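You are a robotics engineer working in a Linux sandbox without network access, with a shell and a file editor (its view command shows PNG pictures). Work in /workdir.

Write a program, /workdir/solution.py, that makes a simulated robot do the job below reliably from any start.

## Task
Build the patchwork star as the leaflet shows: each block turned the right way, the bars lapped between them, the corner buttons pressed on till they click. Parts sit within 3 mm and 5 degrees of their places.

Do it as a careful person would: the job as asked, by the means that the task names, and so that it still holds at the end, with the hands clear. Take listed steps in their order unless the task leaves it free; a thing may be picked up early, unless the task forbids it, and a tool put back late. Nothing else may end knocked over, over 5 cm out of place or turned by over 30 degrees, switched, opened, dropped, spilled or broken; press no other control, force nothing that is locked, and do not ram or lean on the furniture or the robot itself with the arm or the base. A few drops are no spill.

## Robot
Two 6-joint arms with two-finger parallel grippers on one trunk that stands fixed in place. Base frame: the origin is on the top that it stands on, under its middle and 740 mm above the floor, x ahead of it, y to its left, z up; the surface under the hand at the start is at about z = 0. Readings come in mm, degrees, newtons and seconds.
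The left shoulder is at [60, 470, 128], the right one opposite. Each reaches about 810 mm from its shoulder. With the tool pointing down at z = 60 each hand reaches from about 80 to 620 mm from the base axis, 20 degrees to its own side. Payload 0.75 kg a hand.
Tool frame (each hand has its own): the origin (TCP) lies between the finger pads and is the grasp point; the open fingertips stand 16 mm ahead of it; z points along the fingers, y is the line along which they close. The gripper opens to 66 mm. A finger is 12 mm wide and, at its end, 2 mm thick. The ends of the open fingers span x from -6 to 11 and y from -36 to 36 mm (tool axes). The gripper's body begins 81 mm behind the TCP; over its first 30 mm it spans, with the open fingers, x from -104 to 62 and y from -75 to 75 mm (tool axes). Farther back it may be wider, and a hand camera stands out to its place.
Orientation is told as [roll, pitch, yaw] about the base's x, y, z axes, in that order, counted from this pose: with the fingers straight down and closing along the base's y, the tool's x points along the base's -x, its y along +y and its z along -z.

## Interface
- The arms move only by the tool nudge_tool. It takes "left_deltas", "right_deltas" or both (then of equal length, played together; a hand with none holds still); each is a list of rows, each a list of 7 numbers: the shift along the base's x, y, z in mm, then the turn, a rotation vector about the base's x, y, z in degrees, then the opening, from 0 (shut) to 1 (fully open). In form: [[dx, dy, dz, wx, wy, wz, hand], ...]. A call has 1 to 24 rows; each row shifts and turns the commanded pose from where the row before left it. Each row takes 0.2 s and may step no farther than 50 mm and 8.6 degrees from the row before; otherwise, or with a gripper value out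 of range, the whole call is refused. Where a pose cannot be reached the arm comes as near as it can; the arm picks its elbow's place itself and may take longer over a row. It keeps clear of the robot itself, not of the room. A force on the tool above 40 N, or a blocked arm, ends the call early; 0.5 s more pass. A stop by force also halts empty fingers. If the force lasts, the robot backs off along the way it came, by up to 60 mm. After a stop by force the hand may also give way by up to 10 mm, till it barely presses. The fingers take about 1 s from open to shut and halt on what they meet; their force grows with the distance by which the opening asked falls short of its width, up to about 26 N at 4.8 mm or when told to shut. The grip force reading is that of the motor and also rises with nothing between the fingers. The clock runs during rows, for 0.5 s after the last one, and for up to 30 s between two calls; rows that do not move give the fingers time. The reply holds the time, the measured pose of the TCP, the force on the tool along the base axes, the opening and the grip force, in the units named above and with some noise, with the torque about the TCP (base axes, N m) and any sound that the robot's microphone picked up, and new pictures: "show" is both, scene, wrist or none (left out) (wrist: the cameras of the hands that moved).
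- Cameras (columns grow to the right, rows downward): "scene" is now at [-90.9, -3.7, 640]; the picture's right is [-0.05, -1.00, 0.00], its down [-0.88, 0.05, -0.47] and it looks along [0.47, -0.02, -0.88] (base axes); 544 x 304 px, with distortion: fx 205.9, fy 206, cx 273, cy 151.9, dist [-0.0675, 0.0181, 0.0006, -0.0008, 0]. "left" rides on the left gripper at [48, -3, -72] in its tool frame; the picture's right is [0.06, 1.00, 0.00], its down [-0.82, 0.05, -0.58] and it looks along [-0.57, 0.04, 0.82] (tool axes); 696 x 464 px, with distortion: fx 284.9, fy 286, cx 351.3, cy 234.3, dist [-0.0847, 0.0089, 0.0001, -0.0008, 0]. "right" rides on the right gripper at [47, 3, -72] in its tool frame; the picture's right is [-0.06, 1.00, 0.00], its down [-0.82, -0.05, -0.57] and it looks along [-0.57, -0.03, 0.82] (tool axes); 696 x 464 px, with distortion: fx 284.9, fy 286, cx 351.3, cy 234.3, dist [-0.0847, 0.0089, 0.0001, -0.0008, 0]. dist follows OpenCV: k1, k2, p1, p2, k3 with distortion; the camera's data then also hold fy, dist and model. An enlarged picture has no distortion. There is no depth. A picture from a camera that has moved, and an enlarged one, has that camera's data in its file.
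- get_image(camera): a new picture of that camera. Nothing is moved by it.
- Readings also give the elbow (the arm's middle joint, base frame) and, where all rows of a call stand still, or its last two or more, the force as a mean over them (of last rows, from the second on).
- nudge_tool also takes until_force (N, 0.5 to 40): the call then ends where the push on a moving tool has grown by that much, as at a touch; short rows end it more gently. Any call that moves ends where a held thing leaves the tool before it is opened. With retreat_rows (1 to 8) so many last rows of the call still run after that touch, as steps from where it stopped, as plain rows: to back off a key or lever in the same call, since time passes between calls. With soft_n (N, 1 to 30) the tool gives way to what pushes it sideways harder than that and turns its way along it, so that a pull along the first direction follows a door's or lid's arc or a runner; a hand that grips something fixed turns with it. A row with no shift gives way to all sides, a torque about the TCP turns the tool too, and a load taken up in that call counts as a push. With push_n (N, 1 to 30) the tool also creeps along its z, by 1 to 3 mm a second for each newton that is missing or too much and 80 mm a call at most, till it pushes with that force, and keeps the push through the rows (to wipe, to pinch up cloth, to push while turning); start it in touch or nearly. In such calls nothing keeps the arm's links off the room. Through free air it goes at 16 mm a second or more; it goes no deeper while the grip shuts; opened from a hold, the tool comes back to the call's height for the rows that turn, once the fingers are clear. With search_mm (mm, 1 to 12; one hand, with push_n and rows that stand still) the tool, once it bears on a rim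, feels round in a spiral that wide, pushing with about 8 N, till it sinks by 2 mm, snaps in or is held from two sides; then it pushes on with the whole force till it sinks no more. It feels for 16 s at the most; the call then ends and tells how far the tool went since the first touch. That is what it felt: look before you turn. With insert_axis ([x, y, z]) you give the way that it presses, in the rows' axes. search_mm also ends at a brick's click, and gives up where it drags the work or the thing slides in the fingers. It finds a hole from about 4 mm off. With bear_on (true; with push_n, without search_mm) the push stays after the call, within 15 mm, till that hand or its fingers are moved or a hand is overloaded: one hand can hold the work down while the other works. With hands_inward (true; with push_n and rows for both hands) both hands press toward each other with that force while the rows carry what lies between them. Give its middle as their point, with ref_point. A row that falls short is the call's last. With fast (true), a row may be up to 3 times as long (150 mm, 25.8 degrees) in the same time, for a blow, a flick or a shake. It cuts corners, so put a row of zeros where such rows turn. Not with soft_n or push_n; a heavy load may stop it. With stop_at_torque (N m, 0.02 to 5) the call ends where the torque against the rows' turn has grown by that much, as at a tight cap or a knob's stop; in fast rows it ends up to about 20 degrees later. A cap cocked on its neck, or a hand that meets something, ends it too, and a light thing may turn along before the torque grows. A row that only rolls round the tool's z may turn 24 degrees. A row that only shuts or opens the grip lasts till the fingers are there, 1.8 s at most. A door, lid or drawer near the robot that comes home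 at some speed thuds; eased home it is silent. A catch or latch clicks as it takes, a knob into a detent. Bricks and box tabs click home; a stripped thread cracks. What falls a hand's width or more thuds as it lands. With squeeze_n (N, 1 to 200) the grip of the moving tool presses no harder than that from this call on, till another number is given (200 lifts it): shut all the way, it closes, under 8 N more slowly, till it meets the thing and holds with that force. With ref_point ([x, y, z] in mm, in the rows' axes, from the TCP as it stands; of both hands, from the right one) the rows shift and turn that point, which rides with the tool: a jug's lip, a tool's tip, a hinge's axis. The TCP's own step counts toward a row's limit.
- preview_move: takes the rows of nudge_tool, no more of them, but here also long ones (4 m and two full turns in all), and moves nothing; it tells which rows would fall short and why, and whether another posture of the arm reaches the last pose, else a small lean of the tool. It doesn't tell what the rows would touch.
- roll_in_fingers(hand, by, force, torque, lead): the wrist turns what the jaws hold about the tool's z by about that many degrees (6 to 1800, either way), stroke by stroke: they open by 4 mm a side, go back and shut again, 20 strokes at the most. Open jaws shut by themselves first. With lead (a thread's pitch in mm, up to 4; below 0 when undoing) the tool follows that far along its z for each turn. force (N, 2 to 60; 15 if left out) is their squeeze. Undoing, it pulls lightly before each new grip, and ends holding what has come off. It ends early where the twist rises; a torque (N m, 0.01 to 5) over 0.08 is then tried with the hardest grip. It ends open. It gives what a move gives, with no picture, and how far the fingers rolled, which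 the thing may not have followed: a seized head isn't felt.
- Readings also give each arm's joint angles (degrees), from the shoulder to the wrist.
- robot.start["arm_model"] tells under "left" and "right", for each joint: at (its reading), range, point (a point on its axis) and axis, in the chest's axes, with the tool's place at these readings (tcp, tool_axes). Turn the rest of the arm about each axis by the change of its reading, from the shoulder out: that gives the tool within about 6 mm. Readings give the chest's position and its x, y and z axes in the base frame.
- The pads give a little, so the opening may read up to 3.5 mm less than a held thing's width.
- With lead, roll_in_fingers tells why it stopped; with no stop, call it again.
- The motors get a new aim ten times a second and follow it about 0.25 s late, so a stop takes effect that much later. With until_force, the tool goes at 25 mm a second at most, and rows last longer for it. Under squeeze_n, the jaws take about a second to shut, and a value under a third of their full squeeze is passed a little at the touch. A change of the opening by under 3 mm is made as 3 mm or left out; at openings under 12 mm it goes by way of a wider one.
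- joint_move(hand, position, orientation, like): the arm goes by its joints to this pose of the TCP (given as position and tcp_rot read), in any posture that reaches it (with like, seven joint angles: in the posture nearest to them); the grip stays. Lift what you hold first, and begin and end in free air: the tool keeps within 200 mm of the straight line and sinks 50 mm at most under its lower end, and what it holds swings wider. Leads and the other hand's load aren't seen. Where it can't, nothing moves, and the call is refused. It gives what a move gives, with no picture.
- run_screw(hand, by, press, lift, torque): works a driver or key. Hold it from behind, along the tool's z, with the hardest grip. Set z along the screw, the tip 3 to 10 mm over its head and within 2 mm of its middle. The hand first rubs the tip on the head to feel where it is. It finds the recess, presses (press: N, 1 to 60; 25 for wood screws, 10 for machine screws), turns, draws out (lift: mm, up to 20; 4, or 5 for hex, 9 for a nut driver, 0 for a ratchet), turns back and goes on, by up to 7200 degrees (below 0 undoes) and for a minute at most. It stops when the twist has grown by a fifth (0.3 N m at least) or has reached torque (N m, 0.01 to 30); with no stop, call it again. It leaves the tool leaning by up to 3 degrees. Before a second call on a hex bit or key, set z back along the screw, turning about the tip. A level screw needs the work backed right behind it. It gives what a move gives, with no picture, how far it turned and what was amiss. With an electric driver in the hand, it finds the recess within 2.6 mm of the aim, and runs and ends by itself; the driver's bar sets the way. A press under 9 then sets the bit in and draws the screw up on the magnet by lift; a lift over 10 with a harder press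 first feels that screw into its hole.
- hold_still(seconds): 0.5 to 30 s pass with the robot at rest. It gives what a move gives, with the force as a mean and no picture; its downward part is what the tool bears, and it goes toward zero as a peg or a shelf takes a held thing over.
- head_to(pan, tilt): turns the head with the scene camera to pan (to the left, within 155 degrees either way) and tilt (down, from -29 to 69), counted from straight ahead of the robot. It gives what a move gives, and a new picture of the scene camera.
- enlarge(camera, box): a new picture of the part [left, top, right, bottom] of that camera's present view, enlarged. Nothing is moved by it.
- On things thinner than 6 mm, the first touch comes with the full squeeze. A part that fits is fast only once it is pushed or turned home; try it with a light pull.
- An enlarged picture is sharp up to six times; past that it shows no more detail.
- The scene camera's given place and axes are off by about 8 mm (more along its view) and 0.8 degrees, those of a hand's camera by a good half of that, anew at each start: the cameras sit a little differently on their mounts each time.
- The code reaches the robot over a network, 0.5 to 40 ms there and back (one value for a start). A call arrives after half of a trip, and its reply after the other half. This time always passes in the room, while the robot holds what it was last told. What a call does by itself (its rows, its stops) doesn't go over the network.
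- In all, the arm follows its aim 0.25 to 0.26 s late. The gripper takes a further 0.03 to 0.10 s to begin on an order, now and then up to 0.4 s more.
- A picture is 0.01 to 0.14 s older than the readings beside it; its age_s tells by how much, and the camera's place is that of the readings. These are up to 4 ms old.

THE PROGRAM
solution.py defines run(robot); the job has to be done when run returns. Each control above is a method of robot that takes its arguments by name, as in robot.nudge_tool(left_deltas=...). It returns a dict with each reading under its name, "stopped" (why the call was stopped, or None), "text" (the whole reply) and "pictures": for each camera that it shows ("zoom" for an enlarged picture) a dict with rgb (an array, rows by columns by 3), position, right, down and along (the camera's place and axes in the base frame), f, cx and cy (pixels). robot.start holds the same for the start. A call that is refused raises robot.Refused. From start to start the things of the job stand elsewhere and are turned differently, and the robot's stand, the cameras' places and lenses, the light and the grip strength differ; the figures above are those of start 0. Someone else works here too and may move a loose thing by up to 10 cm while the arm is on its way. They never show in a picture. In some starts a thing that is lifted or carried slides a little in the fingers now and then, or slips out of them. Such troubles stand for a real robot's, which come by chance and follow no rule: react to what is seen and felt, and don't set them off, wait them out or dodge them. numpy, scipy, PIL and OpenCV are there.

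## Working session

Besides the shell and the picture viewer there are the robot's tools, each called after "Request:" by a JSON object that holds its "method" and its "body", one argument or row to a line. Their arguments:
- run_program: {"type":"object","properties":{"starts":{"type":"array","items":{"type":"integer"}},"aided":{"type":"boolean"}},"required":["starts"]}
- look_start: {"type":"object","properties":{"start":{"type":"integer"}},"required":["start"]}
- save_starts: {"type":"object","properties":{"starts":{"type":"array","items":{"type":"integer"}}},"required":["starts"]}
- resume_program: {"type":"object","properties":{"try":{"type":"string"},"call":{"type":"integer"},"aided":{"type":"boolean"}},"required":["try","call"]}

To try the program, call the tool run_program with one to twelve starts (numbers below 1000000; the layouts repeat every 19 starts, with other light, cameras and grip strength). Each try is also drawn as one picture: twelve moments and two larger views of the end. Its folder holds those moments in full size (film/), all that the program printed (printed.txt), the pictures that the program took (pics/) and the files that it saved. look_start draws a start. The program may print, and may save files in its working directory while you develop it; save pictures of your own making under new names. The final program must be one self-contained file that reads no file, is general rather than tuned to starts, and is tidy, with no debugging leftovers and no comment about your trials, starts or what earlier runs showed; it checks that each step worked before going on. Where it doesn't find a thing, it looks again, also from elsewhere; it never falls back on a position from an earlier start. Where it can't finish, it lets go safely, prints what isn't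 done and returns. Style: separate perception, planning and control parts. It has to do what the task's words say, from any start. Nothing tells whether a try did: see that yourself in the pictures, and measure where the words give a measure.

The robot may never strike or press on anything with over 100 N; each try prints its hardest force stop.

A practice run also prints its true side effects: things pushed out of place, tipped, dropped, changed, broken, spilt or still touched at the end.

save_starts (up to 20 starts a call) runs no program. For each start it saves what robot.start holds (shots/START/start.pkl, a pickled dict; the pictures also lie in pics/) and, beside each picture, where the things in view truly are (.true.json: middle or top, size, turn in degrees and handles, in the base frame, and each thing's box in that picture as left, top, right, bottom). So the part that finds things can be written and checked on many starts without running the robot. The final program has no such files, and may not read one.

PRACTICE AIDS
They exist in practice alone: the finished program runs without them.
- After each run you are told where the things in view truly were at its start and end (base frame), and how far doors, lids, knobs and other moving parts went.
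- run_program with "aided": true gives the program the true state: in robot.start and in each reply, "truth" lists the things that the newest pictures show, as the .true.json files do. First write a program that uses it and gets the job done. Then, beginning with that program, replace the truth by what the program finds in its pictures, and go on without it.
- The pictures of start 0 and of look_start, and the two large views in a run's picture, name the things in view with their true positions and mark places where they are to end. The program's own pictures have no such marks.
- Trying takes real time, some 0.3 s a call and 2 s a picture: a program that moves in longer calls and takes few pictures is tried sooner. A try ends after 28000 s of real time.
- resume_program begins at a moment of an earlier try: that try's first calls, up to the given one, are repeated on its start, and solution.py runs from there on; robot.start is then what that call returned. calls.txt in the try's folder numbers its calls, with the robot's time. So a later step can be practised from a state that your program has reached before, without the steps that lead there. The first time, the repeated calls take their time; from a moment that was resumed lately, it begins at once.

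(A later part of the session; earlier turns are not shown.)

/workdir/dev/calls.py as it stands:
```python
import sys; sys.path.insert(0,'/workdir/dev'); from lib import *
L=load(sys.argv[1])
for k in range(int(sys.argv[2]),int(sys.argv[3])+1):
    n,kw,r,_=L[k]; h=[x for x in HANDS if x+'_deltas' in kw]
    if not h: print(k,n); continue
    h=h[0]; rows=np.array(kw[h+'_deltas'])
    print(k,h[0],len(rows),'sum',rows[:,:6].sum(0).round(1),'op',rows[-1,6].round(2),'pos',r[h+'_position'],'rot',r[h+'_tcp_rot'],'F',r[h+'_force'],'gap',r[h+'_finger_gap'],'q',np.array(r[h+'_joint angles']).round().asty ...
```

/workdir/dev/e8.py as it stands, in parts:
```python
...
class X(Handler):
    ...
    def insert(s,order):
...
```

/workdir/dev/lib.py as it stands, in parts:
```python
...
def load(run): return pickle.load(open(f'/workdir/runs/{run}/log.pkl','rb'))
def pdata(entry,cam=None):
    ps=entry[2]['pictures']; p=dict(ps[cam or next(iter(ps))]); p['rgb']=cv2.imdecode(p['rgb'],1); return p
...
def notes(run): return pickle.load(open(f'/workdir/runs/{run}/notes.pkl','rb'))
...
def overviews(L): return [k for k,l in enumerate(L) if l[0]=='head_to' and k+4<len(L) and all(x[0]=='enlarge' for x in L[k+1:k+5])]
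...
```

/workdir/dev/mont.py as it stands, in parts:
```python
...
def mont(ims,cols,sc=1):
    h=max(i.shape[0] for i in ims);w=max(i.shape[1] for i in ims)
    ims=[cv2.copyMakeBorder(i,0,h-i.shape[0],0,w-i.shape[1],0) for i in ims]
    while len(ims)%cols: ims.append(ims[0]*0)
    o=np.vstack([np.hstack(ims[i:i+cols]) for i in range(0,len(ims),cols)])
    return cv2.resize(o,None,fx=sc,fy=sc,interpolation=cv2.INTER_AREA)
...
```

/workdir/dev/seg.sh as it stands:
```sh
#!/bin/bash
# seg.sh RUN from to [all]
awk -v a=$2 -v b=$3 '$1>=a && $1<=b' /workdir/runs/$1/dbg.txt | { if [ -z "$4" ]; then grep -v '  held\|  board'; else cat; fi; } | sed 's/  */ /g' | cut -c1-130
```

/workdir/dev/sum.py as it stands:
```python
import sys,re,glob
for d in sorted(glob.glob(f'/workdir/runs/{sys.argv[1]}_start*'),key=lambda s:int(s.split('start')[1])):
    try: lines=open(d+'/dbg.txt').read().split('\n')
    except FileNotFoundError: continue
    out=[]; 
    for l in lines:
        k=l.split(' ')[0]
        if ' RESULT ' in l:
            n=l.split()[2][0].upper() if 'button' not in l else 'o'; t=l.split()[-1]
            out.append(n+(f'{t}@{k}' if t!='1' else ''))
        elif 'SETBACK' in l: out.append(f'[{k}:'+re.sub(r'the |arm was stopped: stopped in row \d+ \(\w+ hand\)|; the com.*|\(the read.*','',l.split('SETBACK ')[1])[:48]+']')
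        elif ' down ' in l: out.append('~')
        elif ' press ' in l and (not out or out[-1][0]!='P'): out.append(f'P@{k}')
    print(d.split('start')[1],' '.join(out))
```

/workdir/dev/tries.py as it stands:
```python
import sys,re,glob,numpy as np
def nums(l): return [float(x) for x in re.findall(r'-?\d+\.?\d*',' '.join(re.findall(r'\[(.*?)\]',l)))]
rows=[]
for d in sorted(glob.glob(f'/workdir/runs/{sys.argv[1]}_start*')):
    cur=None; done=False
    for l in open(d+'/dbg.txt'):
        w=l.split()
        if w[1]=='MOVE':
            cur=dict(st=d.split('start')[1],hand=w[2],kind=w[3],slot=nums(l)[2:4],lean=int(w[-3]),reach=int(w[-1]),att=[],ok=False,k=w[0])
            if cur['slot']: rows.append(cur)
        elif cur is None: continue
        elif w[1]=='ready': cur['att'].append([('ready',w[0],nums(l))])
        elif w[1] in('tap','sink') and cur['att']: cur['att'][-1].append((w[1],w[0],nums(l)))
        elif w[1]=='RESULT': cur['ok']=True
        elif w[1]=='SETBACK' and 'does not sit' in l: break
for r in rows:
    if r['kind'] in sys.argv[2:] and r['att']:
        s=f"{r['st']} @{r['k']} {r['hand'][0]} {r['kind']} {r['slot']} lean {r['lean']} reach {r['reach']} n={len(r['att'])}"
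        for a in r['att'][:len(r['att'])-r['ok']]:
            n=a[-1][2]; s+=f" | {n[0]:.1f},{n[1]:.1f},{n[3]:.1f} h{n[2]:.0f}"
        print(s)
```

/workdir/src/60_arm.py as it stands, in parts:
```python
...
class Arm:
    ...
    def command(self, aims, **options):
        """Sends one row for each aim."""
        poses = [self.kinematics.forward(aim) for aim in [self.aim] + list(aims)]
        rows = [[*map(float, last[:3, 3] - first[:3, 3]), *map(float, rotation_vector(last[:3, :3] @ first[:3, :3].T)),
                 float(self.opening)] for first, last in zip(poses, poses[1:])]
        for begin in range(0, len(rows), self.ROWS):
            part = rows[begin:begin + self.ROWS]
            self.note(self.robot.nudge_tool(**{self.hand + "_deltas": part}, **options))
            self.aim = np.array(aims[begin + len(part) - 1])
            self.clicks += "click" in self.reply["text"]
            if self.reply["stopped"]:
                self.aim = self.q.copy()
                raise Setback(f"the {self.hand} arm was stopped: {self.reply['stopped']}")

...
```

View /workdir/tmp/a.png

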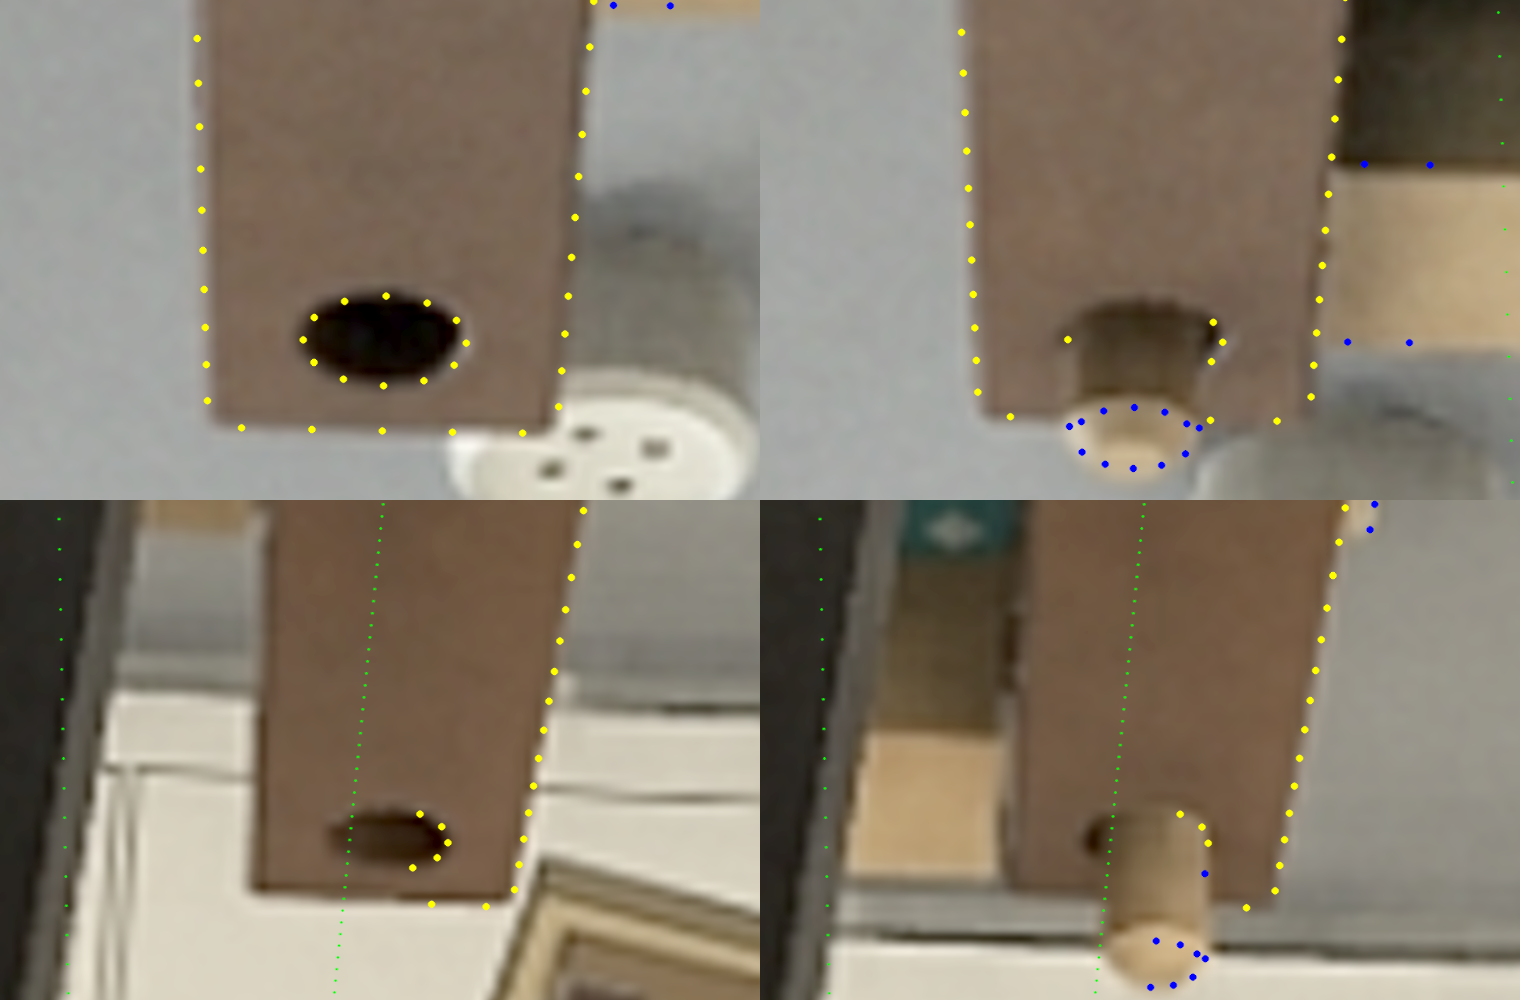

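```bash
cd /workdir && for a in "102 264 266" "106 125 127" "106 463 465" "104 790 793"; do set -- $a; echo "== $1"; python3 dev/calls.py 013_start$1 $2 $3 | cut -c1-230; done; cat > tmp/drops.py <<'E'
import sys; sys.path.insert(0,'dev'); from lib import *
ims=[]
for a in sys.argv[1:]:
    run,k=a.split(':'); k=int(k); L=load(run); N=notes(run)
    kp=[i for i in range(k,len(L)) if L[i][0]=='nudge_tool' and L[i][2]['pictures']][0]
    ims.append(pdata(L[kp])['rgb'][:,:,::-1].copy()); cv2.putText(ims[-1],f'{run[4:]} {kp}',(5,22),0,.7,(255,0,255),2)
cv2.imwrite('tmp/a.png',mont(ims,2,.8))
E
python3 tmp/drops.py 013_start102:266 013_start106:127 013_start106:465 013_start104:792
grep -h "  held" runs/013_start*/dbg.txt | python3 -c "
import sys,re,numpy as np
A=np.array([[float(x) for x in re.findall(r'-?\d+\.?\d*',l)] for l in sys.stdin]); print(len(A),np.percentile(A[:,1],[0,1,5,50])); 
for a in A[(np.linalg.norm(A[:,2:5],axis=1)>3.5)|(abs(A[:,5:]).max(1)>3)|(A[:,1]<.7)]: print(a)" | head -50
```

```text
== 102
264 l 8 sum [ 5.  -1.7 83.9 -0.5 -1.9 -0.4] op 0.0 pos [336.5, 401.8, 98.2] rot [2.2, 14.4, 96.2] F [0.4, 0.6, -2.5] gap 53.0 q [  4  -8   0 127  17  62  92]  
265 l 1 sum [-2.5 -0.3 -5.  -0.1  0.9  0.1] op 0.0 pos [336.4, 401.1, 99.1] rot [2.1, 14.6, 96.0] F [0.5, 0.5, -1.1] gap 53.0 q [  4  -8   0 127  17  62  92]   left
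266 l 24 sum [-218.8 -360.6   -2.2   -3.2   -1.1 -140.2] op 0.0 pos [298.3, 209.1, 94.6] rot [0.7, 15.8, 27.2] F [-1.9, 1.0, -0.3] gap 7.5 q [ 40   8   0 107  15  72  61]  stopped in row 11 (left hand): the held thing left the too
== 106
125 l 3 sum [ -0.9   3.2 -24.8   0.4   0.2   0.6] op 1.0 pos [200.1, 237.9, 26.6] rot [-0.2, 26.4, 3.7] F [1.2, -0.1, 0.5] gap 66.0 q [ 45   9   0 125  22  66  36]  
126 l 2 sum [0. 0. 0. 0. 0. 0.] op 0.0 pos [200.0, 237.9, 26.3] rot [-0.1, 26.4, 3.7] F [-1.1, -0.3, 3.7] gap 53.2 q [ 45   9   0 125  22  66  36]  
127 l 8 sum [ 3.1 -2.1 82.7 -1.1 -1.5 -0.5] op 0.0 pos [202.4, 237.9, 101.0] rot [-0.3, 25.9, 3.2] F [0.8, 1.4, -1.5] gap 21.4 q [ 45   0   0 119  20  79  41]  stopped in row 8 (left hand): the held thing left the tool; the comman
== 106
463 r 1 sum [-5.3 -0.8 -6.5 -0.3  2.6  0.4] op 0.47 pos [233.7, -508.2, 26.4] rot [-0.2, 10.0, 37.9] F [0.9, -0.4, 1.4] gap 31.3 q [ -5 -14   0 148  -9  53 -37]  
464 r 2 sum [0. 0. 0. 0. 0. 0.] op 0.0 pos [233.3, -508.3, 26.0] rot [-0.2, 10.1, 37.9] F [2.2, 0.2, 3.8] gap 15.4 q [ -5 -14   0 148  -9  53 -37]  
465 r 9 sum [ 6.7 -0.2 83.   0.2 -2.3  0.1] op 0.0 pos [235.1, -508.2, 73.7] rot [-0.7, 9.3, 38.0] F [1.1, -0.1, -1.7] gap 0.0 q [ -5 -22   0 143  -8  65 -39]  stopped in row 7 (right hand): the held thing left the tool; the comma
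== 104
790 enlarge
791 enlarge
792 l 20 sum [ -30.1 -468.5 -172.6   -3.3   12.    39.3] op 0.0 pos [337.7, 302.3, 176.6] rot [1.2, 7.7, 18.5] F [-2.0, 1.1, -0.4] gap 0.0 q [ 28  -2   0 102   5  86  46] thud stopped in row 9 (left hand): the held thing left the 
793 l 1 sum [-0.1  0.   5.6 -0.5 -0.9 -0. ] op 0.0 pos [338.0, 302.1, 176.8] rot [1.1, 7.6, 18.5] F [0.8, 0.1, -0.5] gap 0.0 q [ 28  -2   0 102   5  86  46]   left
1028 [0.7  0.73 0.78 0.97]
[59.    0.87  0.43 -1.31 -1.25 -6.98 -0.88  0.7 ]
[ 7.51e+02  9.00e-01  7.80e-01  2.94e+00  3.73e+00  6.98e+00 -7.10e-01
  3.00e-02]
[ 7.55e+02  9.00e-01 -5.50e-01 -3.05e+00 -3.03e+00 -5.23e+00 -4.60e-01
  1.00e-02]
[ 7.60e+02  8.40e-01  1.58e+00  3.76e+00  6.15e+00  6.96e+00 -3.80e+00
  1.00e-01]
[ 7.74e+02  9.30e-01 -1.76e+00 -3.76e+00 -5.13e+00 -5.00e-02  1.00e-02
 -0.00e+00]
[ 8.17e+02  8.90e-01 -1.55e+00 -1.86e+00  2.68e+00 -4.69e+00  3.85e+00
  3.00e-02]
[ 8.74e+02  8.40e-01 -2.67e+00 -1.16e+00  3.45e+00 -2.44e+00  6.82e+00
 -7.00e-02]
[ 9.44e+02  8.70e-01 -1.73e+00 -7.10e-01  2.30e+00 -1.35e+00  4.25e+00
  1.00e-02]
[ 9.53e+02  9.00e-01 -1.74e+00 -1.54e+00  2.80e+00 -3.79e+00  2.85e+00
 -0.00e+00]
[ 9.92e+02  9.20e-01 -1.74e+00 -2.26e+00  3.09e+00 -6.97e+00  3.39e+00
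  2.00e-02]
[ 1.00e+03  7.30e-01  1.39e+00  1.12e+00 -3.20e+00  3.00e-02 -5.00e-02
  0.00e+00]
[ 2.33e+02  8.90e-01  1.00e-01  6.70e-01 -6.45e+00  3.00e-02  6.00e-02
 -2.20e-01]
[ 3.01e+02  9.20e-01 -6.00e-02 -2.70e-01 -4.65e+00  7.00e-02 -1.00e-02
 -4.00e-02]
[ 5.49e+02  9.90e-01 -7.50e-01 -2.00e-02 -3.52e+00 -0.00e+00  5.10e-01
  6.00e-01]
[ 5.63e+02  9.90e-01  1.00e+00 -6.00e-01  3.61e+00  0.00e+00 -7.90e-01
 -1.70e-01]
[ 6.22e+02  9.90e-01  1.45e+00 -6.70e-01  3.94e+00 -0.00e+00 -9.70e-01
 -2.70e-01]
[ 6.25e+02  9.90e-01 -9.80e-01  6.50e-01 -3.62e+00 -0.00e+00  1.96e+00
  3.40e-01]
[ 6.29e+02  9.90e-01  8.00e-01 -7.70e-01  4.30e+00  0.00e+00 -1.11e+00
 -3.10e-01]
[ 6.32e+02  1.00e+00 -1.95e+00  7.60e-01 -4.44e+00 -1.00e-02  2.14e+00
  3.60e-01]
[ 6.73e+02  1.00e+00 -7.40e-01  4.60e-01 -5.11e+00 -1.00e-02  1.50e+00
  1.70e-01]
[ 8.08e+02  1.00e+00  1.30e+00 -6.90e-01  3.77e+00  0.00e+00 -1.22e+00
 -2.60e-01]
[ 8.11e+02  1.00e+00 -1.90e+00  7.10e-01 -3.96e+00 -1.00e-02  1.83e+00
  3.10e-01]
[ 9.20e+02  1.00e+00  1.33e+00 -7.00e-01  3.80e+00 -0.00e+00 -1.16e+00
 -2.90e-01]
[ 9.42e+02  1.00e+00 -1.22e+00  6.40e-01 -3.56e+00  0.00e+00  1.84e+00
  2.70e-01]
[ 1.35e+02  9.10e-01  3.00e-02 -1.60e-01 -2.50e-01 -3.45e+00  7.40e-01
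 -1.80e-01]
```

View /workdir/tmp/a.png

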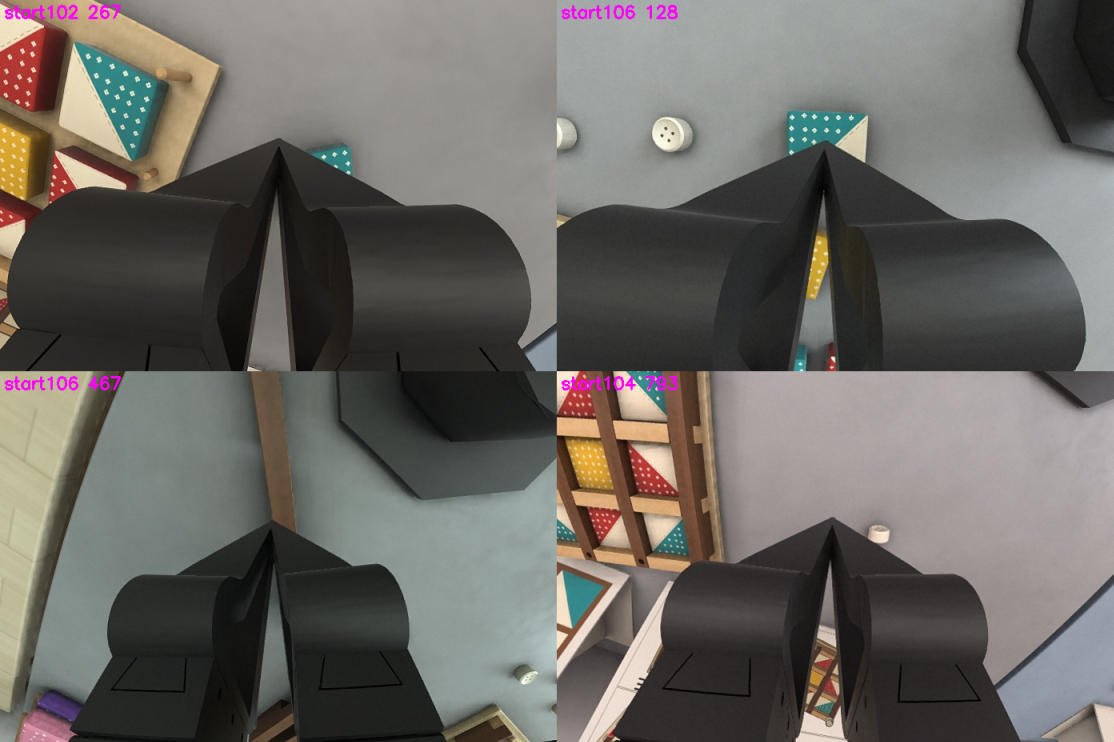

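```bash
cd /workdir
cat > tmp/gain.py <<'E'
import sys; sys.path.insert(0,'dev'); from lib import *
for st in (100,101,105):
    L=load(f'013_start{st}'); k=overviews(L)[2]; base=pdata(L[k],'scene')['rgb']
    for l in L[k+1:k+5]:
        a,b,c,d=l[1]['box']; t=pdata(l); print(st,l[1]['box'],t['rgb'].shape,round(t['f']),(base[b:d,a:c].mean((0,1))/t['rgb'].mean((0,1))).round(3))
E
python3 tmp/gain.py
```

```text
100 [68, 44, 277, 155] (307, 544, 3) 576 [1.16 1.15 1.15]
100 [68, 147, 277, 259] (307, 544, 3) 577 [0.95 0.95 0.95]
100 [269, 44, 477, 155] (307, 544, 3) 576 [0.93 0.92 0.92]
100 [269, 147, 477, 259] (307, 544, 3) 577 [0.94 0.95 0.95]
101 [46, 33, 277, 155] (307, 544, 3) 576 [1.02 1.02 1.01]
101 [46, 147, 277, 270] (307, 544, 3) 576 [1.03 1.03 1.03]
101 [269, 33, 499, 155] (307, 544, 3) 575 [1.01 1.01 1.  ]
101 [269, 147, 499, 270] (307, 544, 3) 576 [1.02 1.02 1.02]
105 [35, 27, 277, 155] (307, 544, 3) 576 [1.06 1.05 1.05]
105 [35, 147, 277, 275] (307, 544, 3) 577 [1.08 1.08 1.09]
105 [269, 27, 510, 155] (307, 544, 3) 575 [1.02 1.02 1.02]
105 [269, 147, 510, 275] (307, 544, 3) 576 [1.04 1.04 1.04]
```

```bash
cd /workdir && ls -la src dev && wc -l src/*.py
```

```text
dev:
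total 120
drwxr-xr-x 2 agent agent 4096 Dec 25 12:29 .
drwxr-xr-x 9 agent agent 4096 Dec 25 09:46 ..
-rwxr-xr-x 1 agent agent  191 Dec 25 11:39 build.sh
-rw-r--r-- 1 agent agent  565 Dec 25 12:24 calls.py
-rw-r--r-- 1 agent agent 1145 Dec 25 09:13 e1.py
-rw-r--r-- 1 agent agent 1282 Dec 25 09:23 e2.py
-rw-r--r-- 1 agent agent 2016 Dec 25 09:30 e3.py
-rw-r--r-- 1 agent agent 3567 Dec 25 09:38 e4.py
-rw-r--r-- 1 agent agent 4263 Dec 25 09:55 e5.py
-rw-r--r-- 1 agent agent  808 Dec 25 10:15 e6.py
-rw-r--r-- 1 agent agent 3088 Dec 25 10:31 e7.py
-rw-r--r-- 1 agent agent 5036 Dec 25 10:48 e8.py
-rw-r--r-- 1 agent agent 1109 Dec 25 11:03 e9.py
-rw-r--r-- 1 agent agent 1246 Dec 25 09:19 kin.py
-rw-r--r-- 1 agent agent 4559 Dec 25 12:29 lib.py
-rw-r--r-- 1 agent agent  929 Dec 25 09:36 mont.py
-rw-r--r-- 1 agent agent  217 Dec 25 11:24 ov.py
-rw-r--r-- 1 agent agent 1233 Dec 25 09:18 plot.py
-rw-r--r-- 1 agent agent 1652 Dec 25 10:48 rec.py
-rwxr-xr-x 1 agent agent  201 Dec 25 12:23 seg.sh
-rw-r--r-- 1 agent agent  792 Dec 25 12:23 sum.py
-rw-r--r-- 1 agent agent 1136 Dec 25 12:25 tries.py
-rw-r--r-- 1 agent agent 6943 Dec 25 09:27 trk.py
-rw-r--r-- 1 agent agent 1774 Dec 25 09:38 x2.py
-rw-r--r-- 1 agent agent 5088 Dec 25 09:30 xlib.py

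src:
total 112
drwxr-xr-x 2 agent agent  4096 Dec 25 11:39 .
drwxr-xr-x 9 agent agent  4096 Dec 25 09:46 ..
-rw-r--r-- 1 agent agent   467 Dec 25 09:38 00_head.py
-rw-r--r-- 1 agent agent  8893 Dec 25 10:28 10_geom.py
-rw-r--r-- 1 agent agent 13651 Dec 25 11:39 20_models.py
-rw-r--r-- 1 agent agent  7936 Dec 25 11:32 30_vision.py
-rw-r--r-- 1 agent agent  8821 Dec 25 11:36 35_find.py
-rw-r--r-- 1 agent agent  2111 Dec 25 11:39 37_track.py
-rw-r--r-- 1 agent agent  2916 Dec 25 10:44 40_calibrate.py
-rw-r--r-- 1 agent agent 11948 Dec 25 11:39 50_plan.py
-rw-r--r-- 1 agent agent  7053 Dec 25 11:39 60_arm.py
-rw-r--r-- 1 agent agent  5650 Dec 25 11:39 70_workshop.py
-rw-r--r-- 1 agent agent 10086 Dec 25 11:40 80_handle.py
-rw-r--r-- 1 agent agent  2798 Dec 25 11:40 90_job.py
   13 src/00_head.py
  211 src/10_geom.py
  264 src/20_models.py
  149 src/30_vision.py
  181 src/35_find.py
   42 src/37_track.py
   61 src/40_calibrate.py
  233 src/50_plan.py
  146 src/60_arm.py
  114 src/70_workshop.py
  201 src/80_handle.py
   67 src/90_job.py
 1682 total
```

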